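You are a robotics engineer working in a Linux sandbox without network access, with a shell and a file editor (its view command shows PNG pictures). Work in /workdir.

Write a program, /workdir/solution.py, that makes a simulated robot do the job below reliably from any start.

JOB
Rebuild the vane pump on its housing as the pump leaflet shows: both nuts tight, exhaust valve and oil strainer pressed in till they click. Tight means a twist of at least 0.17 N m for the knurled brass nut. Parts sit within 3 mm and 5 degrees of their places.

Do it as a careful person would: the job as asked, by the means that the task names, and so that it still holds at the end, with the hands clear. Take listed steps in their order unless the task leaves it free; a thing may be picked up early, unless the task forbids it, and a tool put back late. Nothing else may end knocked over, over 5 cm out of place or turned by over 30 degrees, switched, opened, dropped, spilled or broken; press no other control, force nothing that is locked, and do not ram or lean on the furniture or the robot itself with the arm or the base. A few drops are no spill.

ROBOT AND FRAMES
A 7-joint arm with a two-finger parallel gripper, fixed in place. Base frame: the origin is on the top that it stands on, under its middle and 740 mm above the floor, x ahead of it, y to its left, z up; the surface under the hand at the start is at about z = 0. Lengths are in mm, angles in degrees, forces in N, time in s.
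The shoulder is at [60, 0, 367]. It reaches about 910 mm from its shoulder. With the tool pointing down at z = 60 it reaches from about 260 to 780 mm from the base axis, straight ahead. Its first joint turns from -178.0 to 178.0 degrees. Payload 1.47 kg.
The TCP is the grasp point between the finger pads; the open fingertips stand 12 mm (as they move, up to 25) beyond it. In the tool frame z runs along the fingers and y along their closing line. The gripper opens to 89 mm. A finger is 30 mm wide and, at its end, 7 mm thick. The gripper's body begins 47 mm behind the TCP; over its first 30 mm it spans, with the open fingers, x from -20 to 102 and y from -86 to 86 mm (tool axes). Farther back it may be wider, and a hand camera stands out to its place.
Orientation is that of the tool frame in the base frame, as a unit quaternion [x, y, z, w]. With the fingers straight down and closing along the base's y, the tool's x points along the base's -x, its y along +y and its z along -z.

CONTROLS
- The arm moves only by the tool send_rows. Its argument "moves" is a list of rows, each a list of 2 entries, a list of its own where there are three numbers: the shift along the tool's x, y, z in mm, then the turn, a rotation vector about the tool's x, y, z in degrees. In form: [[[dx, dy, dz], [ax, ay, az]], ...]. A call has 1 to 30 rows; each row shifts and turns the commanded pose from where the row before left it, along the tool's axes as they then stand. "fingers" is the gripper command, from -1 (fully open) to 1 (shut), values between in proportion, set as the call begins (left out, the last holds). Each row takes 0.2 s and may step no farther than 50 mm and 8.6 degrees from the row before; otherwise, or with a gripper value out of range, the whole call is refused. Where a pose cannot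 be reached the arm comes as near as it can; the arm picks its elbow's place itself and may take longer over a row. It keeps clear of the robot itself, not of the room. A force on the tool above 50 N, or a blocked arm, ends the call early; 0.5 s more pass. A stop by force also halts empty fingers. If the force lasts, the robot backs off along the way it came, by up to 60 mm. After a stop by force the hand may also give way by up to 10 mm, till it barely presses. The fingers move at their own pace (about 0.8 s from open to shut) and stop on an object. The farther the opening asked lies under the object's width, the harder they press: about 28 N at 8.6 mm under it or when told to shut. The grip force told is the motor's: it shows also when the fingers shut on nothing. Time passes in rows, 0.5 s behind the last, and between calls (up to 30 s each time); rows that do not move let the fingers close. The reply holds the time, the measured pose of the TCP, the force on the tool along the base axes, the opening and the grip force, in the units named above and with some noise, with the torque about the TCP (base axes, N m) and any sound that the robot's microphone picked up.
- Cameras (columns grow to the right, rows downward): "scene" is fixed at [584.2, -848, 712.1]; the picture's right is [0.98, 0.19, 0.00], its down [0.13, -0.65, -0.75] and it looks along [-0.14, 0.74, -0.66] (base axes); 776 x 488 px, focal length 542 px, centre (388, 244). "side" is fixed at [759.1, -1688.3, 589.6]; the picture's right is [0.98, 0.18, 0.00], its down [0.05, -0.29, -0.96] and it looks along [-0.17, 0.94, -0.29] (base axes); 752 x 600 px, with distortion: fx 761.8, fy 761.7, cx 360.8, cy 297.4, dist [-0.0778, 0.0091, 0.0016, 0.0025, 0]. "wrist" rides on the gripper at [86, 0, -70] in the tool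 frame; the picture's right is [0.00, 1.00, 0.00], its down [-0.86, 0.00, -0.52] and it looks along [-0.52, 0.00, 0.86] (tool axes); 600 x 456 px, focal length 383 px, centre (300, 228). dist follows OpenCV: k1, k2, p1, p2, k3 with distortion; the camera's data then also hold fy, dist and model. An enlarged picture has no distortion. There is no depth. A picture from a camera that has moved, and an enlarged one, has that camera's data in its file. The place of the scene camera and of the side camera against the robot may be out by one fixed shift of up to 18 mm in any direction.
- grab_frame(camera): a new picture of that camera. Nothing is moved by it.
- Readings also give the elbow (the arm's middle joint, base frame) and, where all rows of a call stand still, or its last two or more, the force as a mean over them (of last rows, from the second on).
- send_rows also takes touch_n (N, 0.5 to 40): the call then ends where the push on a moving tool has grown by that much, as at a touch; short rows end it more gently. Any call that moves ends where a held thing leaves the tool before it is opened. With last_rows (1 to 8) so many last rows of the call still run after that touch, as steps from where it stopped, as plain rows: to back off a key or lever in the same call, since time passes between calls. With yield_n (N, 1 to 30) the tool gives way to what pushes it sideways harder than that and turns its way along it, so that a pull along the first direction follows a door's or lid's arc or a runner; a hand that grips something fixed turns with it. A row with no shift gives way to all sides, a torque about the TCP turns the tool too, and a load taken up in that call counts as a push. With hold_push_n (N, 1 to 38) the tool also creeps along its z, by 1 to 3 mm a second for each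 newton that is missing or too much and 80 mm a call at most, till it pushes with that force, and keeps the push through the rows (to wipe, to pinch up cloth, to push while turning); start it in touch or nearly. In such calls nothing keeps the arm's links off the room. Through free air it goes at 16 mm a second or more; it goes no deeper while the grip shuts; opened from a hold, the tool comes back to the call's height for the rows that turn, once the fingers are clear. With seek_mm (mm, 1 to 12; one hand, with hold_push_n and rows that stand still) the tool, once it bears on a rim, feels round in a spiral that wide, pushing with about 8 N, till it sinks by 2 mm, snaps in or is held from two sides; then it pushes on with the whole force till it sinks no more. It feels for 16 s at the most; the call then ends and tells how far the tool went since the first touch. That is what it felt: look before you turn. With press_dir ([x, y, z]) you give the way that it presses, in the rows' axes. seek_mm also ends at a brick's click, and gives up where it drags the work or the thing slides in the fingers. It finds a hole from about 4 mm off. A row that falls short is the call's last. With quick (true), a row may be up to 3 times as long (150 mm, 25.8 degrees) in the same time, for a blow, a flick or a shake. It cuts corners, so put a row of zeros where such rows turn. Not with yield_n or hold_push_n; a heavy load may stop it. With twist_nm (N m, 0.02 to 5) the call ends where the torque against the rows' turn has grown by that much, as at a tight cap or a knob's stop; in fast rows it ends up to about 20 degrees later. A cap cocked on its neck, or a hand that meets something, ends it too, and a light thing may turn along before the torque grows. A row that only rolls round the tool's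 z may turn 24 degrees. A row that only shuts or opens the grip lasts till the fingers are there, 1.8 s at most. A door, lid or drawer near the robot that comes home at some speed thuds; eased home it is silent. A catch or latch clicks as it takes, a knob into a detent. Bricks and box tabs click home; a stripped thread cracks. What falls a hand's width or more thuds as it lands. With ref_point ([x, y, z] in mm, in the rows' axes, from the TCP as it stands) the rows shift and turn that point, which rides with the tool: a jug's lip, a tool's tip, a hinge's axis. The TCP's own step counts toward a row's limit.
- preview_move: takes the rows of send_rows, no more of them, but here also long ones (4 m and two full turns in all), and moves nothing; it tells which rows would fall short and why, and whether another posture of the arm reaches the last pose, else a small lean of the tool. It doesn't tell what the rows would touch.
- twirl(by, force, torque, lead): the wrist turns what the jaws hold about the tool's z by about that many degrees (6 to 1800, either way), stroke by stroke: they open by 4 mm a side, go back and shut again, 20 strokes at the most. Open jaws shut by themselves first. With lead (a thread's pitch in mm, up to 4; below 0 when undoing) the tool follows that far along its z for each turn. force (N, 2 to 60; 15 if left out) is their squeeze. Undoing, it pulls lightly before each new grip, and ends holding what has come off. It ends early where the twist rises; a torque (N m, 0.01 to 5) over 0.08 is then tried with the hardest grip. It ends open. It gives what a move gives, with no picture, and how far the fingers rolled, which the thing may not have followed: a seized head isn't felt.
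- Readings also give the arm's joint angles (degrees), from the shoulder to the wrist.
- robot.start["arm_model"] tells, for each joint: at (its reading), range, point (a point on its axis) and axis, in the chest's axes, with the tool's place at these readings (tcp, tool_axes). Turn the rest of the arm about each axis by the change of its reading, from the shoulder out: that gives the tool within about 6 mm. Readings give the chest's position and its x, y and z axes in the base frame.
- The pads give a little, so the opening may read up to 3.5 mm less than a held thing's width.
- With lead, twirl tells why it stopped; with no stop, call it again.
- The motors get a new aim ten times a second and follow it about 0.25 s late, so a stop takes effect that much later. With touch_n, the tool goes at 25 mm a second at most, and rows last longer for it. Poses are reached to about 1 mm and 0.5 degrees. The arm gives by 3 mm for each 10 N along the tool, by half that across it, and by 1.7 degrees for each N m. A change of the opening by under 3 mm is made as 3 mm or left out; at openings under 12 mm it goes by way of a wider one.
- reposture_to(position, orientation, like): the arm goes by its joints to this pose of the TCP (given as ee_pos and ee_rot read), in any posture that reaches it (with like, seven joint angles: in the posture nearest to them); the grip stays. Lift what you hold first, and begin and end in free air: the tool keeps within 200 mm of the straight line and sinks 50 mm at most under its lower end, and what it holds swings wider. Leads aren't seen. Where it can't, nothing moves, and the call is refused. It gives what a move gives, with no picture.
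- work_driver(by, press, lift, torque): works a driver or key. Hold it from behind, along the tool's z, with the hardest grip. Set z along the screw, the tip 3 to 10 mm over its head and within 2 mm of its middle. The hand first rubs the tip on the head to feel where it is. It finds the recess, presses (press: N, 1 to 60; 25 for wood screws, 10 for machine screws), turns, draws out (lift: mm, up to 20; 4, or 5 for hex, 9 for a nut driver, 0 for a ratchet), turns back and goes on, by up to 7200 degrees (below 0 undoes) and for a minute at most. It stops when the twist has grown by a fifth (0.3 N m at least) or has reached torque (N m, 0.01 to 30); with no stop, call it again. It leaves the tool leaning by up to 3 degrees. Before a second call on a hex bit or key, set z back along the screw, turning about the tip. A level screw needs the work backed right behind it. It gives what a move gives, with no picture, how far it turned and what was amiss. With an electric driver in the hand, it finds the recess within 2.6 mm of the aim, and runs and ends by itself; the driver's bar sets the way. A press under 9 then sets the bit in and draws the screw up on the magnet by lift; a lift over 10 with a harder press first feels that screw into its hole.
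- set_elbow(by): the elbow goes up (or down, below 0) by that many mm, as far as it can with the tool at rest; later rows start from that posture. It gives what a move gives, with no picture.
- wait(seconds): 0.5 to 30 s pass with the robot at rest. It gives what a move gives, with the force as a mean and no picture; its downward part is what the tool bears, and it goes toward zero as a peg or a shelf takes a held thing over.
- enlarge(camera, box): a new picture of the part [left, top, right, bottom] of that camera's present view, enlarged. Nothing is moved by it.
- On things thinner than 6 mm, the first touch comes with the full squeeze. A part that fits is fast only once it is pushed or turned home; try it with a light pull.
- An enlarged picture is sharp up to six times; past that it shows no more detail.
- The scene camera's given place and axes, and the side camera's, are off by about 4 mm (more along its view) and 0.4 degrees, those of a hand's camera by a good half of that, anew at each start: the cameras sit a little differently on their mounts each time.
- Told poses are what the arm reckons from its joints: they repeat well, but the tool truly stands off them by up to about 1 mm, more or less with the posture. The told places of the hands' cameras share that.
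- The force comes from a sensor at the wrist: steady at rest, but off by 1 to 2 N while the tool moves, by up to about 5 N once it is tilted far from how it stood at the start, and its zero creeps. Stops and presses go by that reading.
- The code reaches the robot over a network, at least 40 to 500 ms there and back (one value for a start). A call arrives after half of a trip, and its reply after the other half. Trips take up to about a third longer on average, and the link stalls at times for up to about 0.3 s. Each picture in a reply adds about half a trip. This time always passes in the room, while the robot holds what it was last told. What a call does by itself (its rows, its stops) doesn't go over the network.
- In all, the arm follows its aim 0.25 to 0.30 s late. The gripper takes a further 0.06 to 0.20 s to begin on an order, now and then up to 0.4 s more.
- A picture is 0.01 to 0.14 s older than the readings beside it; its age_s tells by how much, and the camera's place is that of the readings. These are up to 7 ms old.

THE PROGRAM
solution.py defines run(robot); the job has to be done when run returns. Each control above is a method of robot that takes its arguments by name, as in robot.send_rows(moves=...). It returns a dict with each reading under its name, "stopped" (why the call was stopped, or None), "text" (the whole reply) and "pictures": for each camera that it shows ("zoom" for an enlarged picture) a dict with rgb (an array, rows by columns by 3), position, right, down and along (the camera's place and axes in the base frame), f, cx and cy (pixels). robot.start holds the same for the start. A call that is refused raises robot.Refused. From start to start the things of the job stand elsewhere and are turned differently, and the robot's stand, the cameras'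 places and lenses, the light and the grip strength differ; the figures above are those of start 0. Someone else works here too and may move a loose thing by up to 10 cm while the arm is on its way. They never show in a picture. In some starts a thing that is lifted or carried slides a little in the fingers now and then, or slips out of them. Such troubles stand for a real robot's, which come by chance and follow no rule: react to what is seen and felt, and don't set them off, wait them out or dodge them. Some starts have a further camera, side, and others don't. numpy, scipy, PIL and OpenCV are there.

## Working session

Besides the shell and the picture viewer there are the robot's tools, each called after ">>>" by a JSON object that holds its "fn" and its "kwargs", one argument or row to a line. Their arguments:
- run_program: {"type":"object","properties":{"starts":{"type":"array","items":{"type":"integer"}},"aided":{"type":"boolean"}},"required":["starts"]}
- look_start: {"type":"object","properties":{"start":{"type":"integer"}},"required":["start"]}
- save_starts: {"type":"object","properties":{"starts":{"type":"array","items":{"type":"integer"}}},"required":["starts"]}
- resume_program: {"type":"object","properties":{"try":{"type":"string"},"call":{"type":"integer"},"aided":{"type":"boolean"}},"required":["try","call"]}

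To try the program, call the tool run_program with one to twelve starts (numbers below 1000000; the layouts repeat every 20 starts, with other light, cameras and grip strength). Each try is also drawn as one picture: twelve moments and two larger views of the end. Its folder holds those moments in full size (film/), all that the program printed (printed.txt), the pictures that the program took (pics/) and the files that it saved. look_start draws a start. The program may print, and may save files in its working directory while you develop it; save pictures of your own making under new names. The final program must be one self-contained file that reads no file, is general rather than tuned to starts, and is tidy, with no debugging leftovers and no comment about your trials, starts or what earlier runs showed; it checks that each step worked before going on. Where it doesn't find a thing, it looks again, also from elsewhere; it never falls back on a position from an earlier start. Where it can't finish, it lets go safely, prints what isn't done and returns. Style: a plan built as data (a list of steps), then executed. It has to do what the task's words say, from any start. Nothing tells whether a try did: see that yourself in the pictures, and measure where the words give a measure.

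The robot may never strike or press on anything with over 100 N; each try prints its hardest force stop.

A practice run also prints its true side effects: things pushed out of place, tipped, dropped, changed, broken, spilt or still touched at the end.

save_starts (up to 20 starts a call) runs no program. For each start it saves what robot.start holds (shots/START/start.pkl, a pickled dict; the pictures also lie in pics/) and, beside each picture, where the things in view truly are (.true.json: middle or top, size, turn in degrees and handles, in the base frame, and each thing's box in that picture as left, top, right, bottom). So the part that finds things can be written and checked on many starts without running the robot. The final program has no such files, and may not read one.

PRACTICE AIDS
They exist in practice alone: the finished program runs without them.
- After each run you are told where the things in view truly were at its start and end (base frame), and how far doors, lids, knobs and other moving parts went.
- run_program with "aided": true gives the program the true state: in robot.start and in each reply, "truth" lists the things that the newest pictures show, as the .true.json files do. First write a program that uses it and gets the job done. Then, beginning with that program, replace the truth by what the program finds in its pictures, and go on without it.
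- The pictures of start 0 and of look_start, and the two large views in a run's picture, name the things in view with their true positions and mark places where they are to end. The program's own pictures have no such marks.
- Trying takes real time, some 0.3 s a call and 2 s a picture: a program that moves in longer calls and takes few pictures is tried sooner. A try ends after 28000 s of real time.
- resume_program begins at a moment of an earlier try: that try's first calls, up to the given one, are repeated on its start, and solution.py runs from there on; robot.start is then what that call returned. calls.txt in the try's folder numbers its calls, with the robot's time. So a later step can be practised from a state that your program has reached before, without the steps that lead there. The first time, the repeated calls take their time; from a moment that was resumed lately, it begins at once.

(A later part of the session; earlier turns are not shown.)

```bash
cd /workdir && cat src/d_hand.py src/e_vision.py
```

```text
# ---------------------------------------------------------------- the robot's body

FULL_OPENING = 88.9
FINGER_HALF_WIDTH = 15.0
CAMERA = pose((85.5, 0, -70.6), np.array([[0, -0.8557, -0.5175], [1, 0, 0], [0, -0.5175, 0.8557]]))


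def tip_length(opening):
    """How far the fingertips stand beyond the TCP; the fingers swing on 55 mm links."""
    return float(np.sqrt(55 ** 2 - (opening / 2 - 9) ** 2) - 30)


class Hand:
    """The gripper at one opening, as boxes in the tool frame."""

    def __init__(self, opening):
        tip, pad = tip_length(opening), opening / 2
        finger = [(-15, 15, pad, pad + 7, tip - 20, tip), (-15.5, 15.5, pad, pad + 14, tip - 42, tip - 17),
                  (-20, 20, pad, pad + 27, tip - 62, tip - 36), (-18, 18, pad, pad + 43, -90, tip - 50)]
        body = [(-24, 24, -54, 54, -77, -47), (-38, 38, -54, 54, -150, -64), (-57, -30, -18, 18, -118, -76),
                (68, 104, -18, 18, -92, -52), (30, 80, -8, 8, -122, -75)]
        boxes = np.array(finger + [(a, b, -d, -c, e, f) for a, b, c, d, e, f in finger] + body)
        self.centres, self.halves = (boxes[:, 1::2] + boxes[:, ::2]) / 2, (boxes[:, 1::2] - boxes[:, ::2]) / 2
        self.corners = (self.centres[:, None] + self.halves[:, None] * CORNERS).reshape(-1, 3)

    def distance(self, points):
        """Distance of each point from the hand, below zero inside."""
        beyond = abs(points[:, None] - self.centres) - self.halves
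        return (np.linalg.norm(beyond.clip(0), axis=2) + beyond.max(2).clip(None, 0)).min(1)

    def hides(self, points, eye):
        """For each point, whether a finger lies between it and the eye, or nearly."""
        centres, halves = self.centres[:8], self.halves[:8] + 0.7
        way = (eye - points)[:, None] + 1e-9
        a, b = (centres - halves - points[:, None]) / way, (centres + halves - points[:, None]) / way
        return (np.minimum(a, b).max(2).clip(0) < np.maximum(a, b).min(2).clip(None, 1)).any(1)


class Kinematics:
    """The arm's model, as the robot gives it."""

    def __init__(self, start):
        model = start["arm_model"]
        chest = pose(start["chest position"], np.transpose(start["chest axes"]))
        self.zero, self.limits = np.array(model["at"]), np.array(model["range"])
        self.points, self.axes = carry(chest, model["point"]), unit(np.array(model["axis"]) @ chest[:3, :3].T)
        self.tool = chest @ pose(model["tcp"], np.transpose(model["tool_axes"]))
        self.shoulder = self.points[0]

    def forward(self, joints):
        """The tool's pose, a point on each joint's axis, and the axes."""
        frame, points, axes = np.eye(4), [], []
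        for point, axis, angle in zip(self.points, self.axes, joints - self.zero):
            points.append(carry(frame, point))
            axes.append(frame[:3, :3] @ axis)
            rotation = turn(axis * angle)
            frame = frame @ pose(point - rotation @ point, rotation)
        return frame @ self.tool, np.array(points), np.array(axes)

    def solve(self, target, joints, mobility=np.ones(7), rounds=8):
        """Joint angles near the given ones that reach the target, or None."""
        for _ in range(rounds):
            tool, points, axes = self.forward(joints)
            twist = cv2.Rodrigues(target[:3, :3] @ tool[:3, :3].T)[0][:, 0]
            error = np.concatenate([target[:3, 3] - tool[:3, 3], 300 * twist])
            if np.linalg.norm(error) < 2:
                return joints
            jacobian = np.hstack([np.cross(axes, tool[:3, 3] - points), 300 * axes]).T * mobility
            step = np.degrees(mobility * (jacobian.T @ np.linalg.solve(jacobian @ jacobian.T + 100 * np.eye(6), error)))
            joints = joints + step / max(1.0, abs(step).max() / 20)
        return None

    def azimuth(self, frame):
        return bearing(frame[:3, 3] - self.shoulder)

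    def wrist(self, frame):
        """Where the wrist's centre stands from the shoulder when the arm is in its natural posture."""
        back = frame[:3, 3] - 247 * frame[:3, 2] - self.shoulder
        outward = unit(back * (1, 1, 0))
        return back - 76 * unit(outward - frame[:3, 2] * (outward @ frame[:3, 2]))

    def within_reach(self, frame):
        wrist = self.wrist(frame)
        return np.linalg.norm(wrist) < 640 and np.hypot(*wrist[:2]) > 160

    def natural(self, frame):
        """Joint angles for a pose with the elbow up, or None."""
        wrist = self.wrist(frame)
        span = min(np.linalg.norm(wrist), 640)
        lift = np.degrees(np.arccos((298 ** 2 + span ** 2 - 351 ** 2) / (2 * 298 * span)))
        fold = 203 - np.degrees(np.arccos((298 ** 2 + 351 ** 2 - span ** 2) / (2 * 298 * 351)))
        pitch = angle_between(EZ, wrist) - lift - 10
        seed = np.array([bearing(wrist), pitch, 0, fold, 0, 0, 0])
        tool, _, axes = self.forward(seed)
        seed[5] = swing(tool[:3, 2], frame[:3, 2]) @ axes[5]
        seed[6] = wrap(bearing(wrist) - split(frame)[1])
        joints = self.solve(frame, seed, np.array([1, 1, 0.6, 1, 1, 1, 1]), 25)
        if joints is not None:
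            joints[6] = wrap(joints[6])
        return joints

    def allows(self, joints, margin):
        return joints is not None and (np.minimum(joints - self.limits[:, 0], self.limits[:, 1] - joints) > margin).all()

    def link_points(self, joints):
        """Points along the middle of the forearm and the wrist."""
        tool, points, axes = self.forward(joints)
        return np.vstack([points[5] - np.outer((0, 50, 100, 150, 210, 270), axes[4]),
                          tool[:3, 3] - np.outer((175, 215, 250), tool[:3, 2])])


def split(frame):
    """A tool pose's lean from straight down (a rotation vector) and the heading of its x axis."""
    lean = swing(-EZ, frame[:3, 2])
    return lean, bearing(turn(-lean) @ frame[:3, 0])


def tool_pose(position, heading, lean=(0, 0, 0)):
    return pose(position, turn(lean) @ turn(EZ * heading) @ np.diag([1.0, -1, -1]))


def stand_points(shoulder):
    """Points on the robot's mounting plate, its pedestal and its column."""
    plate = Prism([rectangle(138, 173, (-2, 47), 6.0)], 70, 100).skin()
    column = Lathe([(66, 100), (66, 300), (85, 320), (85, 430)], centre=shoulder[:2]).skin()[::23]
    return np.vstack([plate[plate[:, 0] > 0], column, Lathe([(112, 0), (112, 70)]).skin()[::7]])


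class Obstacles:
    """The things to keep clear of, as points; each group has its own safety margin."""
    LINK_RADIUS = 54.0
    FAR = 25.0

    def __init__(self, groups):
        self.points = np.vstack([points for points, _ in groups])
        self.margins = np.concatenate([np.full(len(points), float(margin)) for points, margin in groups])
        self.tall = self.points[:, 2] > 60

    def near(self, frame, low, high):
        local = carry(inverse(frame), self.points)
        close = ((local > low - self.FAR - 12) & (local < high + self.FAR + 12)).all(1)
        return local[close], self.margins[close]

    def hand_room(self, hand, frame):
        points, margins = self.near(frame, hand.corners.min(0), hand.corners.max(0))
        return (hand.distance(points) - margins).min(initial=self.FAR)

    def part_room(self, shape, frame):
        low, high = shape.skin.min(0), shape.skin.max(0)
        points, margins = self.near(frame, low, high)
        return (np.linalg.norm(points - points.clip(low, high), axis=1) - margins).min(initial=self.FAR)

    def link_room(self, links):
        gaps = cdist(links, self.points[self.tall]) - self.margins[self.tall]
        return min(gaps.min(), links[:, 2].min() - 10) - self.LINK_RADIUS


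# ---------------------------------------------------------------- pictures

def log_colour(rgb):
    """Logarithms of red / green, blue / green and green."""
    red, green, blue = np.moveaxis(np.log(rgb.astype(np.float32) + 6), -1, 0)
    return np.dstack([red - green, blue - green, green])


class Camera:
    """What is learnt of a camera: the error of its told pose, and the bench's colour in it."""

    def __init__(self, picture):
        self.error = np.zeros(6)
        colours = log_colour(cv2.blur(picture["rgb"], (5, 5)))[::4, ::4].reshape(-1, 3)
        greenish = (colours[:, :2] < -0.1).all(1) & (colours[:, 0] < np.percentile(colours[:, 0], 8) + 0.08)
        self.bench = np.median(colours[greenish] if greenish.any() else colours, 0)[:2]


class View:
    """One picture. screens are the (solid, pose) pairs known to stand in its way."""

    def __init__(self, picture, camera, screens=()):
        axes = np.column_stack([picture[key] for key in ("right", "down", "along")])
        self.told = pose(picture["position"], Rotation.from_matrix(axes).as_matrix())
        self.camera, self.screens = camera, list(screens)
        self.focal, self.centre = picture["f"], np.array([picture["cx"], picture["cy"]]) - 0.5
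        self.rgb = np.ascontiguousarray(picture["rgb"])
        self.size = np.array(self.rgb.shape[1::-1])
        self.tone = cv2.GaussianBlur(np.sqrt(self.rgb.astype(np.float32) + 8), (0, 0), 0.8)
        self.grain = float(np.median(np.linalg.norm(self.tone[::3, 2:] - self.tone[::3, :-2], axis=2)))
        self.colour = log_colour(cv2.GaussianBlur(self.rgb, (0, 0), 1.0))
        self.colour[..., :2] -= camera.bench
        self.fields = {}

    @property
    def frame(self):
        return self.told @ nudged(np.eye(4), self.camera.error)

    @property
    def eye(self):
        return self.frame[:3, 3]

    def project(self, points):
        local = carry(inverse(self.frame), points)
        return local[..., :2] / local[..., 2:].clip(1e-3) * self.focal + self.centre

    def ground(self, pixels, height=0.0):
        """Where the rays of these pixels meet a level plane."""
        flat = (np.asarray(pixels, float) - self.centre) / self.focal
        rays = at_height(flat, 1.0) @ self.frame[:3, :3].T
        return self.eye + rays * (height - self.eye[2]) / rays[..., 2:].clip(None, -1e-3)

    def scale(self, point):
        """Pixels to the millimetre at a point."""
        return self.focal / max(carry(inverse(self.frame), point)[2], 1.0)

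    def holds(self, pixels, border=3):
        return ((pixels >= border) & (pixels <= self.size - 1 - border)).all(-1)

    def shows(self, points, border=3):
        seen = self.holds(self.project(points), border)
        for solid, frame in self.screens:
            back = inverse(frame)
            seen[seen] = ~solid.hides(carry(back, points[seen]), carry(back, self.eye))
        return seen

    def sample(self, image, points):
        cell = np.rint(self.project(points).clip(0, self.size - 1)).astype(int)
        return image[cell[..., 1], cell[..., 0]]

    def tinted(self, tint):
        tint = np.asarray(tint)
        return ((self.colour[..., :2] > tint[:, 0]) & (self.colour[..., :2] < tint[:, 1])).all(2)

    def field(self, shrink):
        """Edge directions as double-angle vectors of length up to 1, in a picture shrunk that many times."""
        if shrink not in self.fields:
            tone = cv2.resize(self.tone, None, fx=1 / shrink, fy=1 / shrink, interpolation=cv2.INTER_AREA)
            gx, gy = cv2.Sobel(tone, -1, 1, 0) / 4, cv2.Sobel(tone, -1, 0, 1) / 4
            xx, yy, xy = (gx * gx).sum(2), (gy * gy).sum(2), (gx * gy).sum(2)
            field = np.dstack([xx - yy, 2 * xy]) / (xx + yy + max(0.7, 4 * self.grain) ** 2)[..., None]
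            self.fields[shrink] = cv2.GaussianBlur(field, (0, 0), 0.7)
        return self.fields[shrink]

    def outline(self, shape, frame, exact=True):
        """The shape's edges that can be seen: their points, pixels and normals in the picture."""
        eye = carry(inverse(frame), self.eye)
        local, tangents = shape.edges(eye)
        points = carry(frame, local)
        if exact:
            seen = self.shows(points)
            seen[seen] = ~shape.hides(local[seen], eye)
            points, tangents = points[seen], tangents[seen]
        pixels = self.project(points)
        along = unit(self.project(points + 0.1 * tangents @ frame[:3, :3].T) - pixels)
        return points, pixels, along[:, ::-1] * (1, -1)

    def edge_offsets(self, pixels, normals, reach):
        """Distance along each normal to the likeliest edge within reach, and that edge's weight."""
        steps = np.arange(-int(reach) - 2, int(reach) + 3.0)
        across = pixels[:, None] + steps[:, None] * normals[:, None]
        profile = 0
        for side in (-2, -1, 0, 1, 2):
            at = np.float32(across + side * (normals[:, ::-1] * (-1, 1))[:, None])
            profile = profile + cv2.remap(self.tone, at, None, cv2.INTER_LINEAR, borderMode=cv2.BORDER_REPLICATE) / 5
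        slope = np.linalg.norm(profile[:, 2:] - profile[:, :-2], axis=2)
        before, here, after, steps = slope[:, :-2], slope[:, 1:-1], slope[:, 2:], steps[2:-2]
        peaks = here * ((here >= before) & (here >= after) & (here > max(0.25, 2.0 * self.grain)))
        best = np.arange(len(pixels)), (np.sqrt(peaks) * np.exp(-(steps / reach) ** 2)).argmax(1)
        fine = 0.5 * (before[best] - after[best]) / (before[best] - 2 * here[best] + after[best] - 1e-6)
        return steps[best[1]] + fine.clip(-0.5, 0.5), np.minimum(peaks[best] / 1.2, 1.0)


# ---------------------------------------------------------------- fitting shapes to pictures

def edge_equations(view, shape, frame, reach):
    """Linear equations, in pixels, for a change of the shape's pose (6) and of the camera's error (6)."""
    points, pixels, normals = view.outline(shape, frame)
    if len(points) == 0:
        return np.zeros((0, 12)), np.zeros(0), np.zeros(0)
    offsets, weights = view.edge_offsets(pixels, normals, reach)
    local = carry(inverse(view.frame), points)
    pull = np.column_stack([normals, -(normals * local[:, :2]).sum(1) / local[:, 2]]) * view.focal / local[:, 2:]
    push = pull @ view.frame[:3, :3].T
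    return np.hstack([push, np.radians(np.cross(points - frame[:3, 3], push)),
                      -pull, -np.radians(np.cross(local, pull))]), offsets, weights


def fit(views, shape, frame, slack, reach=2.0, camera_slack=None):
    """Moves a shape's pose till its edges lie on those of the pictures.

    slack says how far the pose may be out: six sizes (shift, turn) in base axes, or a matrix
    with such a change in each column. With camera_slack, the camera's error is fitted too.
    """
    slack = np.diag(slack) if np.ndim(slack) == 1 else slack
    basis = np.zeros((12, 12))
    basis[:6, :6] = slack
    if camera_slack is not None:
        basis[6:, 6:] = np.diag(camera_slack)
    total = np.zeros(12)
    span = np.clip(reach * views[0].scale(frame[:3, 3]), 3, 45)
    for pixels in np.append(np.geomspace(span, 2.5, 3 + int(np.log2(span))), 2.5):
        parts = [edge_equations(view, shape, frame, pixels) for view in views]
        rows, offsets, weights = (np.concatenate(column) for column in zip(*parts))
        rows, step = rows @ basis, np.zeros(12)
        for width in np.geomspace(pixels / 2, max(0.6, pixels / 8), 5):
            trust = weights / (1 + ((offsets - rows @ step) / width) ** 2) / (1 + width) ** 2
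            step = np.linalg.solve(rows.T * trust @ rows + np.eye(12), rows.T * trust @ offsets - total)
        total += step
        frame = nudged(frame, (basis @ step)[:6])
        views[0].camera.error += (basis @ step)[6:]
    return frame


def agreement(view, shape, frame, fewest=20):
    """The share of a shape's visible edges that the picture has in the same place."""
    points, pixels, normals = view.outline(shape, frame)
    if len(points) == 0:
        return 0.0
    near = max(1.0, 0.25 * view.scale(frame[:3, 3]))
    offsets, weights = view.edge_offsets(pixels, normals, 2 * near + 1)
    return float(((abs(offsets) < near) * np.minimum(3 * weights, 1)).sum() / max(len(points), fewest))


def best_matches(view, shape, frames, span, count=3):
    """Slides each pose level by up to span; gives those whose edges match the picture best."""
    middle = carry(frames[0], shape.middle)
    scale = view.scale(middle)
    shrink = max(1, int(round(scale * (0.9 if shape.radius > 25 else 0.55))))
    field = view.field(shrink)
    steps = np.arange(-int(span * scale / shrink) - 1, int(span * scale / shrink) + 2)
    shifts = np.stack(np.meshgrid(steps, steps), -1).reshape(-1, 2)
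    flat = isinstance(shape.solids[0], Prism)
    found = []
    for frame in frames:
        _, pixels, normals = view.outline(shape, frame, exact=not flat)
        if len(pixels) < 12:
            continue
        thin = len(pixels) // 110 + 1
        pixels, (nx, ny) = pixels[::thin], normals[::thin].T
        cells = np.rint((pixels + 0.5) / shrink - 0.5).astype(int) + shifts[:, None]
        cells = cells.clip(0, np.array(field.shape[1::-1]) - 1)
        scores = (field[cells[..., 1], cells[..., 0]] * np.stack([nx * nx - ny * ny, 2 * nx * ny], 1)).sum(2).mean(1)
        middle = carry(frame, shape.middle)
        moved = view.ground(view.project(middle) + shrink * shifts[scores.argmax()], middle[2])
        found.append((scores.max(), shifted(frame, moved - middle)))
    return [frame for _, frame in sorted(found, key=lambda match: -match[0])[:count]]


def circle_centres(view, radii, height, count=6):
    """The likeliest centres of level, concentric circles with these radii."""
    cell = 1.0 if max(radii) > 20 else 0.6
    corners = view.ground(np.array([(0, 0), (1, 0), (0, 1), (1, 1)]) * view.size, height)[:, :2]
    middle = view.ground(view.size / 2, height)[:2]
    low, high = np.maximum(corners.min(0), middle - 300), np.minimum(corners.max(0), middle + 300)
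    plane = at_height(grid(low, high, cell), height)
    pixels = np.float32(view.project(plane))
    blur = max(0.1, 0.4 * cell * view.scale(np.append(middle, height)))
    tone = cv2.remap(cv2.GaussianBlur(view.tone, (0, 0), blur), pixels, None, cv2.INTER_LINEAR)
    gx, gy = cv2.Sobel(tone, -1, 1, 0) / 4, cv2.Sobel(tone, -1, 0, 1) / 4
    xx, yy, xy = (gx * gx).sum(2), (gy * gy).sum(2), (gx * gy).sum(2)
    weight = np.float32(cv2.erode(np.uint8(view.holds(pixels)), np.ones((3, 3))) / (xx + yy + 0.6))
    steps = np.arange(-int(max(radii) / cell) - 3, int(max(radii) / cell) + 4)
    offset = steps + 1j * steps[:, None]
    kernel = sum(np.exp(-0.5 * (abs(offset) - r / cell) ** 2) / np.sqrt(r) for r in radii)
    kernel = kernel / kernel.sum() * np.exp(2j * np.angle(offset))
    response = (cv2.filter2D((xx - yy) * weight, -1, kernel.real, borderType=cv2.BORDER_CONSTANT)
                + cv2.filter2D(2 * xy * weight, -1, kernel.imag, borderType=cv2.BORDER_CONSTANT))
    peaks = (response == ndimage.maximum_filter(response, int(max(radii) / cell))) & (response > 0.2)
    return plane[peaks][np.argsort(-response[peaks])[:count]]


def blob_centres(view, tint, height, count=8):
    """The centres of part-sized patches of a colour."""
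    scale = view.scale(view.ground(view.size / 2, height))
    mask = cv2.morphologyEx(np.uint8(view.tinted(tint)), cv2.MORPH_OPEN, np.ones((int(2 * scale) + 1,) * 2))
    _, _, stats, centres = cv2.connectedComponentsWithStats(mask)
    found = []
    for stat, centre in zip(stats[1:], centres[1:]):
        point = view.ground(centre, height)
        area = stat[cv2.CC_STAT_AREA] / view.scale(point) ** 2
        if 35 < area < 1100:
            found.append((abs(np.log(area / 330)), point))
    return [point for _, point in sorted(found, key=lambda blob: blob[0])[:count]]


def match_region(view, mask, inside, outside, around, span):
    """The level pose near a point that best puts the inside points on a mask and the others off it."""
    mask = cv2.GaussianBlur(np.float32(mask), (0, 0), 1.5)
    points = np.vstack([inside, outside])
    signs = np.concatenate([np.full(len(inside), 1 / len(inside)), np.full(len(outside), -1 / len(outside))])
    best = (-1.0, np.array([*around[:2], 0.0]), 0.0)
    for reach, step, yaws in ((span, 12, np.arange(0, 360, 6)), (15, 3, np.arange(-6, 6.1, 1))):
        places = best[1] + at_height(grid((-reach, -reach), (reach, reach), step).reshape(-1, 2), 0.0)
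        for yaw in best[2] + yaws:
            scores = view.sample(mask, places[:, None] + points @ turn(EZ * yaw).T) @ signs
            if scores.max() > best[0]:
                best = (scores.max(), places[scores.argmax()], yaw)
    return pose(best[1], yaw=best[2]), best[0]


WOOD = [(0.27, 0.62), (-0.5, -0.04)]
PAPER = [(0.1, 0.33), (0.03, 0.36)]
BENCH = [(-0.12, 0.075), (-0.13, 0.09)]


def find_tray(view, around, span):
    inside = np.vstack([rectangle(122, 46, step=30), rectangle(90, 15, step=40)])
    return match_region(view, view.tinted(WOOD), at_height(inside, 12), at_height(rectangle(140, 66, step=30), 6),
                        around, span)


def find_base(view, around, span):
    """The housing's wooden base, but for half a turn."""
    outside = np.vstack([at_height(rectangle(86, 69, step=30), 4), at_height(rectangle(22, 22, step=12), 34)])
    return match_region(view, view.tinted(WOOD), at_height(rectangle(68, 50, step=18), 8), outside, around, span)


def leaflet_outline(margin, step):
    slope = np.linalg.norm(LEAFLET_SLOPE)
    flat = rectangle(LEAFLET_WIDTH / 2 + margin, slope / 2 + margin, (0, slope / 2), step)
    return flat[:, :1] * EX + flat[:, 1:] * unit(LEAFLET_SLOPE)


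def find_leaflet(view, around, span):
    bright = view.colour[..., 2] > np.median(view.colour[view.tinted(BENCH), 2]) + 0.25
    return match_region(view, view.tinted(PAPER) & bright, leaflet_outline(-9, 35), leaflet_outline(12, 35),
                        around, span)
```

```bash
cd /workdir && cat src/f_arm.py src/g_world.py src/z_run.py dev/hooks.py dev/build.py dev/lib.py dev/mont.py
```

```text
# ---------------------------------------------------------------- moving the arm

class Trouble(Exception):
    """Something did not go as meant; the step may be tried again."""


class NoWay(Trouble):
    """There is no clear way to a pose; nothing has moved."""


STILL = [[0, 0, 0], [0, 0, 0]]


class Arm:
    """Sends the arm to poses. aim is the commanded pose, from which each row counts."""

    def __init__(self, robot):
        self.robot, self.reading = robot, robot.start
        self.kinematics = Kinematics(robot.start)
        self.aim, self.doubt = self.tool, 1.0
        self.heard = ""

    @property
    def tool(self):
        return pose(self.reading["ee_pos"], Rotation.from_quat(self.reading["ee_rot"]).as_matrix())

    @property
    def joints(self):
        return np.array(self.reading["joint angles"], float)

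    @property
    def opening(self):
        return float(self.reading["opening"])

    @property
    def force(self):
        return np.array(self.reading.get("mean force", self.reading["wrist_force"]), float)

    def take_in(self, reply, aim=None):
        """Notes a reply. Without a known aim, the measured pose has to stand for it."""
        self.reading = reply
        self.heard += reply["text"]
        if aim is None:
            self.aim, self.doubt = self.tool, 1.0
        else:
            self.aim = aim
        return reply

    def rows(self, frames):
        steps = [inverse(a) @ b for a, b in zip([self.aim, *frames], frames)]
        return [[step[:3, 3].round(4).tolist(), turn_vector(step).round(4).tolist()] for step in steps]

    def follow(self, frames, **options):
        """Goes through these poses, one row each; tells whether it got to the end."""
        for first in range(0, len(frames), 30):
            batch = frames[first:first + 30]
            reply = self.robot.send_rows(moves=self.rows(batch), **options)
            arrived = not reply["stopped"] and "out of reach" not in reply["text"]
            self.take_in(reply, batch[-1] if arrived and "hold_push_n" not in options else None)
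            if not arrived:
                return False
        return True

    def straight(self, goal, speed, start=None):
        """Poses on the straight way to a goal, for a speed in mm/s."""
        start = self.aim if start is None else start
        change = np.concatenate([goal[:3, 3] - start[:3, 3], turn_vector(goal[:3, :3] @ start[:3, :3].T)])
        count = int(max(np.linalg.norm(change[:3]) / (0.2 * speed), np.linalg.norm(change[3:]) / 8)) + 1
        return [nudged(start, change * (i + 1) / count) for i in range(count)]

    def glide(self, frames):
        """A move through free air, ending at rest."""
        if not self.follow(frames + [frames[-1]]):
            raise Trouble(f"the arm stopped short ({self.reading['stopped'] or 'out of reach'})")
        trust = self.doubt / (1 + self.doubt)
        error = np.concatenate([self.tool[:3, 3] - self.aim[:3, 3], turn_vector(self.tool @ inverse(self.aim))])
        self.aim, self.doubt = nudged(self.aim, trust * error), trust + 0.02

    def move(self, goal, speed=80.0):
        self.glide(self.straight(goal, speed))

    def feel(self, goal, speed, touch):
        """Moves toward a goal till the push grows by touch; tells whether it met something."""
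        return not self.follow(self.straight(goal, speed), touch_n=touch)

    def rest(self, rows=3):
        self.follow([self.aim] * rows)

    def open_to(self, width):
        rows = 3 + int(abs(width - self.opening) / 18) + 3 * (min(width, self.opening) < 12)
        self.follow([self.aim] * rows, fingers=float(np.clip(1 - 2 * width / FULL_OPENING, -1, 1)))

    def coordinates(self, frame, roll):
        """Azimuth, distance and height round the shoulder, lean, and the heading that suits this wrist roll."""
        lean, heading = split(frame)
        azimuth = self.kinematics.azimuth(frame)
        distance = np.linalg.norm((frame[:3, 3] - self.kinematics.shoulder)[:2])
        return np.array([azimuth, distance, frame[2, 3], *(turn(-EZ * azimuth) @ lean),
                         azimuth - roll + wrap(heading - azimuth + roll)])

    def frame_at(self, coordinates):
        azimuth, distance, height, *lean, heading = coordinates
        position = (*(self.kinematics.shoulder[:2] + polar(distance, azimuth)), height)
        return tool_pose(position, heading, turn(EZ * azimuth) @ lean)

    def routes(self, goal, roll):
        """Ways to a goal that swing round the shoulder, from the lowest to the highest."""
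        ends = self.coordinates(self.aim, self.joints[6]), self.coordinates(goal, roll)
        lowest = max(ends[0][2], ends[1][2])
        for height in [None, lowest] + [z for z in (130, 190, 260, 340, 420) if z > lowest + 20]:
            for drawn_in in (False, True) if height else (False,):
                vias = [end.copy() for end in ends] if height else []
                for via in vias:
                    via[2] = height
                    if drawn_in:
                        via[1], via[3:6] = np.clip(via[1], 300, 520), via[3:6] / 3
                stops, frames = [ends[0], *vias, ends[1]], []
                for a, b in zip(stops, stops[1:]):
                    change = abs(b - a)
                    length = np.linalg.norm([np.radians(change[0]) * max(a[1], b[1]), *change[1:3]])
                    lean = np.radians(max(np.linalg.norm(a[3:6]), np.linalg.norm(b[3:6])))
                    angle = change[6] + np.linalg.norm(change[3:6]) + lean * change[0]
                    count = int(np.ceil(max(length / 30, angle / 8.3) - 1e-6))
                    frames += [self.frame_at(a + (b - a) * (i + 1) / count) for i in range(count)]
                yield frames or [goal]

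    def is_clear(self, frames, obstacles, load):
        """Whether hand, load and arm keep their distance; they may come closer where the way begins and ends."""
        hand = Hand(self.opening)

        def room(frame):
            gaps = [obstacles.hand_room(hand, frame), carry(frame, hand.corners)[:, 2].min()]
            if load:
                shape, hold = load
                gaps += [obstacles.part_room(shape, frame @ hold), carry(frame @ hold, shape.skin)[:, 2].min()]
            return min(gaps)

        ends = [(end[:3, 3], room(end) - 1) for end in (self.aim, frames[-1])]
        for frame in frames:
            if room(frame) < min(16, *(gap + 0.15 * max(0, np.linalg.norm(frame[:3, 3] - end) - 50) for end, gap in ends)):
                return False
        joints = self.joints
        least = min(0.0, obstacles.link_room(self.kinematics.link_points(joints)) - 1)
        for frame in frames:
            joints = self.kinematics.solve(frame, joints)
            if not self.kinematics.allows(joints, -2) or obstacles.link_room(self.kinematics.link_points(joints)) < least:
                return False
        return True

    def can_follow(self, frames):
        sparse = frames[::-1][::(len(frames) - 1) // 30 + 1][::-1]
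        return "would fall short" not in self.robot.preview_move(moves=self.rows(sparse))["text"]

    def travel(self, goal, obstacles, load=None, onward=()):
        """Goes to a goal by a clear way, provided the poses onward can be reached from there.

        load is the (shape, pose in the tool frame) of a held part.
        """
        joints = self.kinematics.natural(goal)
        if joints is not None:
            tail = [frame for a, b in zip([goal, *onward], onward) for frame in self.straight(b, 150, a)]
            clear = (frames for frames in self.routes(goal, joints[6]) if self.is_clear(frames, obstacles, load))
            for frames in islice(clear, 3):
                if self.can_follow(frames + tail):
                    return self.glide(frames)
        raise NoWay("there is no clear way for the arm")

    def straighten(self):
        """Brings the elbow back up where it has wandered to one side."""
        _, points, _ = self.kinematics.forward(self.joints)
        across = np.cross(EZ, unit((points[5] - points[0]) * (1, 1, 0)))
        if abs((points[3] - points[0]) @ across) > 70:
            try:
                self.take_in(self.robot.set_elbow(by=150))
            except self.robot.Refused:
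                pass


# ---------------------------------------------------------------- finding the parts

class Part:
    def __init__(self, kind, frame, quality=1.0):
        self.kind, self.frame, self.quality = kind, frame, quality

    @property
    def middle(self):
        return carry(self.frame, self.kind.shape.middle)

    @property
    def skin(self):
        return carry(self.frame, self.kind.shape.skin)

    @property
    def floor(self):
        return self.skin[:, 2].min()


class Bench:
    """What is known to stand on the bench."""
    CELL = 6.0

    def __init__(self, shoulder):
        self.stand = stand_points(shoulder)
        self.pump = self.tray = self.leaflet = None
        self.loose, self.fitted = [], []
        self.cells = at_height(grid(shoulder[:2] - 900, shoulder[:2] + 900, self.CELL), 0.0)
        self.bare = np.zeros(self.cells.shape[:2], bool)

    def leaflet_points(self):
        across = np.linspace(-LEAFLET_WIDTH / 2, LEAFLET_WIDTH / 2, 36)[:, None, None] * EX
        face = across + np.linspace(0, 1, 26)[:, None] * LEAFLET_SLOPE
        foot = at_height(rectangle(LEAFLET_WIDTH / 2, LEAFLET_FOOT / 2, (0, LEAFLET_FOOT / 2), 6.0), 0.0)
        return carry(self.leaflet, np.vstack([face.reshape(-1, 3), leaflet_outline(0, 6.0), foot]))

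    def obstacles(self, but=None):
        groups = [(self.stand, 8), (carry(self.pump, HOUSING.skin), 0), (carry(self.pump, SHAFT.skin), 0)]
        groups += [(part.skin, 0) for part in self.loose + self.fitted if part is not but]
        if self.tray is not None:
            groups.append((carry(self.tray, TRAY.skin), 0))
        if self.leaflet is not None:
            groups.append((self.leaflet_points(), 8))
        return Obstacles(groups)

    def cells_in(self, view, border=3):
        seen = view.holds(view.project(self.cells), border)
        seen[seen] = view.shows(self.cells[seen])
        return seen

    def note_bare(self, view):
        seen = self.cells_in(view)
        self.bare[seen] = view.sample(cv2.medianBlur(np.uint8(view.tinted(BENCH)), 5), self.cells[seen])


class Eyes:
    """Takes pictures, and moves the hand's camera to where it can."""

    def __init__(self, robot, arm, bench):
        self.robot, self.arm, self.bench = robot, arm, bench
        self.wrist, self.scene = (Camera(robot.start["pictures"][name]) for name in ("wrist", "scene"))

    def overview(self):
        return View(self.robot.grab_frame(camera="scene")["pictures"]["scene"], self.scene)

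    def snap(self, point, radius):
        """An enlarged picture from the hand's camera of all within radius of a point."""
        lens = self.robot.start["pictures"]["wrist"]
        size = np.array(lens["rgb"].shape[1::-1])
        local = carry(inverse(self.arm.tool @ CAMERA), point)
        centre = local[:2] / local[2] * lens["f"] + (lens["cx"], lens["cy"])
        half = size / 2 * np.clip(radius / local[2] * lens["f"] / (size[1] / 2), 1 / 6, 1)
        centre = centre.clip(half, size - half)
        box = np.rint([*(centre - half), *(centre + half)]).astype(int).tolist()
        picture = self.robot.enlarge(camera="wrist", box=box)["pictures"]["zoom"]
        return View(picture, self.wrist, [(Hand(self.arm.opening), self.arm.tool)])

    def viewpoints(self, point, distance, side=None, slant=28.0):
        """Tool poses that show a point from a distance, best first; side is the bearing to look along."""
        kinematics, options = self.arm.kinematics, []
        for way in range(0, 360, 20):
            for angle in (8, 18, 28, 38, 48, 58):
                frame = tool_pose((0, 0, 0), way + 180, np.cross(-EZ, at_height(polar(angle - 19, way), 0.0)))
                eye = point - distance * np.array([*polar(np.sin(np.radians(angle)), way), -np.cos(np.radians(angle))])
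                frame = shifted(frame, eye - (frame @ CAMERA)[:3, 3])
                roll = wrap(kinematics.azimuth(frame) - way - 180)
                astray = max(0.0, np.linalg.norm((frame - self.bench.pump)[:2, 3]) - 300)
                cost = 4 * abs(angle - slant) + astray
                cost += 0.3 * abs(roll - self.arm.joints[6]) if side is None else 3 * abs(wrap(way - side))
                if abs(roll) < 160 and astray < 200 and kinematics.within_reach(frame):
                    options.append((cost, frame))
        return [frame for _, frame in sorted(options, key=lambda option: option[0])]

    def look(self, point, radius, distance, side=None, slant=28.0):
        obstacles, hand = self.bench.obstacles(), Hand(self.arm.opening)
        roomy = (frame for frame in self.viewpoints(point, distance, side, slant) if obstacles.hand_room(hand, frame) > 20)
        for frame in islice(roomy, 12):
            try:
                self.arm.travel(frame, obstacles)
            except NoWay:
                continue
            return self.snap(point, radius)
        raise NoWay("there is no place to look from")


def run(robot):
    arm=Arm(robot);bench=Bench(arm.kinematics.shoulder);eyes=Eyes(robot,arm,bench)
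    v=View(robot.start['pictures']['scene'],eyes.scene)
    B,_=find_base(v,arm.tool[:3,3],500);bench.pump=B
    bench.tray,_=find_tray(v,B[:3,3],400);bench.leaflet,_=find_leaflet(v,B[:3,3],420)
    w=eyes.look(carry(B,(0,0,40)),120,380)
    fr=[B@pose(yaw=y+h) for y in range(-9,10,3) for h in (0,180)]
    c=[fit([w],HOUSING,f,(5,5,5,0,0,3),4) for f in best_matches(w,HOUSING,fr,40)]
    bench.pump=max(c,key=lambda f:agreement(w,HOUSING,f));views=[w]
    az=arm.kinematics.azimuth(B)
    sides=[az+180-r for r in(-140,-50,50,140)]
    if arm.joints[6]>0: sides=sides[::-1]
    for side,d,sl in zip(sides,(210,260,210,260),(18,38,38,18)):
        views.append(eyes.look(carry(bench.pump,(0,0,55)),70,d,side,sl))
        note('joints',arm.joints,arm.kinematics.natural(arm.tool))
    each=[fit([w],HOUSING,best_matches(w,HOUSING,[bench.pump],12)[0],(5,5,5,1,1,2),3) for w in views]
    note([(e[:3,3]-bench.pump[:3,3]).round(1).tolist() for e in each],[round(agreement(w,HOUSING,e),2) for w,e in zip(views,each)])
    for reach in(12,3):
        bench.pump=fit(views[::-1],HOUSING,bench.pump,(5,5,3,.1,.1,2),reach,(3,3,4,.4,.4,.4))
    note('cal',eyes.wrist.error,bench.pump[:3,3],turn_vector(bench.pump),[round(agreement(w,HOUSING,bench.pump),2) for w in views])
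    each=[fit([w],HOUSING,bench.pump,(1,1,1,0,0,.5),1) for w in views]
    note([(e[:3,3]-bench.pump[:3,3]).round(2).tolist() for e in each])
    sh=carry(bench.pump,(0,2.3,0))-B[:3,3];sh[2]=0
    bench.tray=shifted(bench.tray,sh);bench.leaflet=shifted(bench.leaflet,sh)
    import pickle
    pickle.dump(dict(pump=bench.pump,tray=bench.tray,leaflet=bench.leaflet,error=eyes.wrist.error,bench=eyes.wrist.bench),open('world.pkl','wb'))
    for i,x in enumerate((-380,-180,20,220,420)):
        for y in (-150,50,220)[::1 if i%2 else -1]:
            X=carry(bench.pump,(x,y,0))
            if (y>200 and -300<x<300) or np.linalg.norm(X[:2]-(0,40))<170: continue
            try: eyes.look(X,140,450)
            except NoWay: note('noway',X);continue
            note('joints',arm.joints,arm.kinematics.natural(arm.tool));arm.straighten();note('  ->',arm.joints)

# ======== DEV HOOKS
import time as _time, pickle as _pickle, traceback as _tb
np.set_printoptions(precision=2,suppress=True,linewidth=220)
_log=open('log.txt','w');_calls=open('rcalls.txt','w');_S=dict(n=0,t0=_time.time(),t=0,views=[])
def note(*a):
    print(f"[{_S['n']} {_S['t']:.0f}s]",*[round(float(x),2) if isinstance(x,(float,np.floating)) else x for x in a],file=_log,flush=True)
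class _Spy:
    def __init__(s,r): s._r=r;s.start=r.start;s.Refused=r.Refused
    def __getattr__(s,name):
        def call(**k):
            _S['n']+=1
            kk={a:b for a,b in k.items() if a!='moves'}
            if 'moves' in k: kk['rows']=len(k['moves']);kk['sum']=np.sum(k['moves'],0).round(1).ravel().tolist()
            try: r=getattr(s._r,name)(**k)
            except s._r.Refused as e:
                print(_S['n'],name,kk,'REFUSED',e,file=_calls,flush=True);note('REFUSED',name,e);raise
            _S['t']=r.get('time_s',_S['t'])
            if r.get('truth'): _S['truth']=r['truth']
            skip=('time_s','ee_','wrist_force','moment','opening','grasp_force','joint','elbow','chest','mean force')
            extra=[l for l in r['text'].split('\n') if not l.startswith(skip) and 'cx and cy' not in l]
            extra=' | '.join(extra).replace("the force on the tool changed by as much as was asked; the commanded pose now lies on the row's line, as far along as the tool got",'TOUCH')
            print(_S['n'],name,kk,*[r[x] for x in('ee_pos','wrist_force','moment','opening','grasp_force','joint angles') if x in r],extra,file=_calls,flush=True)
            if extra and not extra.endswith('TOUCH') and not (name=='preview_move' and 'would fall' not in extra): note('  >',name,extra[:260])
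            return r
        return call
_snap=Eyes.snap
def _snap2(self,point,radius):
    v=_snap(self,point,radius);_S['views'].append(dict(call=_S['n'],tool=self.arm.tool,opening=self.arm.opening,point=point,radius=radius,error=self.wrist.error.copy(),bench=self.wrist.bench,told=v.told,f=v.focal,c=v.centre,
        pump=self.bench.pump,tray=self.bench.tray,leaflet=self.bench.leaflet,loose=[(p.kind.name,p.frame) for p in self.bench.loose],fitted=[(p.kind.name,p.frame) for p in self.bench.fitted]))
    _pickle.dump(_S['views'],open('views.pkl','wb'));return v
Eyes.snap=_snap2
_run=run
def run(robot):
    try: _run(_Spy(robot))
    except BaseException: note(_tb.format_exc());raise
    finally: note('real',round(_time.time()-_S['t0']),'cpu',round(_time.process_time()),'pics',len(_S['views']))
import glob,sys,re
s=''.join(open(f).read() for f in sorted(glob.glob('/workdir/src/[a-z]_*.py')))
if 'final' in sys.argv: s=''.join(l for l in s.splitlines(True) if not re.match(r'\s*note\(',l))
else:
    s+=open('/workdir/dev/hooks.py').read()
    for f in sys.argv[1:]: s+=open(f).read()
open('/workdir/solution.py','w').write(s.rstrip()+'\n');compile(s,'solution.py','exec');print(len(s.splitlines()),'lines')
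import glob as _g, pickle, json, time, sys
for _f in sorted(_g.glob('/workdir/src/[a-z]_*.py')): exec(compile(open(_f).read(),_f,'exec'))
def load(name):
    p=json.load(open(name+'.json'));p={k:(np.array(v) if isinstance(v,list) else v) for k,v in p.items()};p['rgb']=cv2.imread(name+'.png')[:,:,::-1].copy();return p
def dots(im,uv,c=(0,255,255),r=14):
    for u in uv:
        if abs(u).max()<5000: cv2.circle(im,tuple(np.int32(u*16)),r,c,-1,cv2.LINE_AA,4)
np.set_printoptions(precision=2,suppress=True,linewidth=200)
import sys,cv2,numpy as np
out,cols=sys.argv[1],int(sys.argv[2]);fs=sys.argv[3:]
sc=1
if fs[0].replace('.','').isdigit(): sc=float(fs[0]);fs=fs[1:]
ims=[cv2.imread(f) for f in fs];h,w=ims[0].shape[:2];h=int(h*sc);w=int(w*sc)
ims=[cv2.putText(cv2.resize(i,(w,h),interpolation=cv2.INTER_AREA),f.split('/')[-1][:-4],(3,12),0,0.4,(0,255,255),1) for i,f in zip(ims,fs)]
while len(ims)%cols: ims.append(ims[0]*0)
cv2.imwrite(out,np.vstack([np.hstack(ims[i:i+cols]) for i in range(0,len(ims),cols)]))
```

View /workdir/start0/pics/000_scene.png

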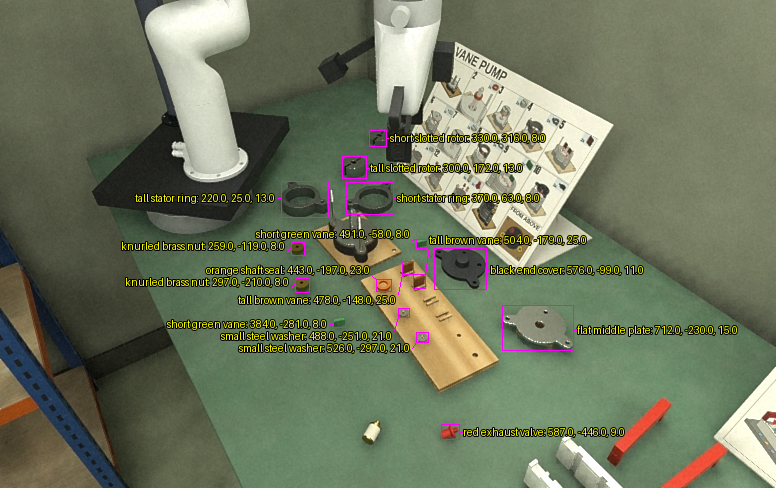

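```bash
cd /workdir && ls runs/007_start17 runs/007_start17/pics && cat runs/007_start17/log.txt | cut -c1-220 | head -50 && python3 dev/mont.py v/m.png 4 0.7 $(ls runs/007_start17/pics/*zoom*.png | tail -n 12)
```

```text
runs/007_start17:
calls.txt
film
film.png
log.txt
pics
printed.txt
rcalls.txt
solution.py
views.pkl
world.pkl

runs/007_start17/pics:
000_scene.json
000_scene.png
000_side.json
000_side.png
000_wrist.json
000_wrist.png
004_zoom.json
004_zoom.png
007_zoom.json
007_zoom.png
011_zoom.json
011_zoom.png
014_zoom.json
014_zoom.png
018_zoom.json
018_zoom.png
022_zoom.json
022_zoom.png
025_zoom.json
025_zoom.png
030_zoom.json
030_zoom.png
034_zoom.json
034_zoom.png
040_zoom.json
040_zoom.png
044_zoom.json
044_zoom.png
048_zoom.json
048_zoom.png
051_zoom.json
051_zoom.png
054_zoom.json
054_zoom.png
[6 11s] joints [-83.7  12.5  20.5 127.9  -7.2  41.4 141.9] [-63.29  11.71  -0.09 128.    -0.53  41.14 137.07]
[9 15s] joints [-105.5   23.    32.5  108.2    2.    65.4   45.3] [-78.41  19.94   2.12 107.8   13.66  66.85  36.78]
[12 19s] joints [-95.4  28.6  42.2 110.7 -31.9  68.3 -16.6] [-55.76  21.88  -2.3  112.17 -12.43  61.85 -30.5 ]
[15 23s] joints [-141.5   22.9   79.5  126.7  -27.8   53.2 -125.2] [ -65.75    4.76    0.06  127.93    0.79   48.19 -146.4 ]
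[15 23s] [[0.0, 0.2, -0.1], [2.8, -0.1, 0.0], [-0.7, -1.0, -0.1], [0.6, -4.8, 0.3], [4.2, -3.9, 0.1]] [0.88, 0.96, 0.92, 0.92, 0.98]
[15 23s] cal [-1.74 -0.38  0.93  0.13 -0.13 -0.21] [ 250.26 -411.03    0.28] [ -0.04  -0.13 -90.08] [0.87, 0.92, 0.89, 0.8, 0.77]
[15 23s] [[0.03, -0.04, -0.23], [-0.07, 0.12, -0.0], [0.03, -0.05, -0.18], [0.07, 0.15, 0.18], [0.08, -0.28, 0.14]]
[18 30s] joints [-151.5   14.2  130.6  124.4   -2.2   66.3   80.9] [-24.46  -8.85  -0.3  124.24   9.33  67.06  71.35]
[18 30s]   -> [-151.5   14.2  130.6  124.4   -2.2   66.3   80.9]
[21 32s] joints [-158.3   60.5  135.2  146.   -29.2   85.    97.6] [-38.7  -39.15  -0.98 147.86   7.38  75.59  58.3 ]
[22 33s]   > set_elbow out of reach, approached as far as the arm can: row 1
[22 33s]   -> [-175.3   49.1  145.2  147.3  -17.2   78.3   84.2]
[25 37s] joints [-162.3   73.1  119.   123.9  -51.6  109.    52. ] [-80.01 -15.97   0.01 129.68  -0.22  75.69   0.3 ]
[26 39s]   > set_elbow out of reach, approached as far as the arm can: row 1
[26 39s]   -> [-175.3   52.6  117.   126.6  -39.6   93.    39. ]
[29 41s] joints [-150.4   39.7  106.6  118.6  -30.2   81.5   68.8] [-60.4   -6.21  -0.07 120.11   5.77  73.45  37.65]
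[30 42s]   > set_elbow out of reach, approached as far as the arm can: row 1
[30 42s]   -> [-173.8   14.3  118.2  120.4   -6.4   73.2   48.2]
[30 42s] noway [ 300.23 -431.1     0.37]
[30 42s] noway [ 100.23 -430.83    0.17]
[33 50s] joints [-132.    55.7   92.6   90.8  -64.6   93.   -80.2] [ -73.11   15.72   -1.06   95.77   -8.76   64.72 -110.62]
[34 52s]   > set_elbow out of reach, approached as far as the arm can: row 1
[34 52s]   -> [-107.2   19.7   39.2   94.8  -22.4   67.7 -101.9]
[37 54s] joints [-77.   39.9  35.   64.5 -30.9  82.4 -84.3] [-55.23  35.5   -1.69  65.78  -8.09  77.68 -94.93]
[37 54s]   -> [-77.   39.9  35.   64.5 -30.9  82.4 -84.3]
[40 57s] joints [ -85.8   40.2   39.5   85.4  -53.2   44.  -125.3] [ -51.72   33.38   -6.27   88.65  -14.67   32.36 -145.48]
[40 57s]   -> [ -85.8   40.2   39.5   85.4  -53.2   44.  -125.3]
[43 59s] joints [ -88.3   44.4   38.9   67.7  -42.3   64.4 -126.5] [ -62.94   38.32   -3.05   69.85  -10.35   56.41 -140.63]
[43 59s]   -> [ -88.3   44.4   38.9   67.7  -42.3   64.4 -126.5]
[46 61s] joints [ -98.7   39.8   35.2   73.   -40.3   64.3 -117.3] [ -73.25   35.02   -3.63   74.75  -13.28   57.16 -130.03]
[46 61s]   -> [ -98.7   39.8   35.2   73.   -40.3   64.3 -117.3]
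[46 61s] real 40 cpu 10 pics 14
```

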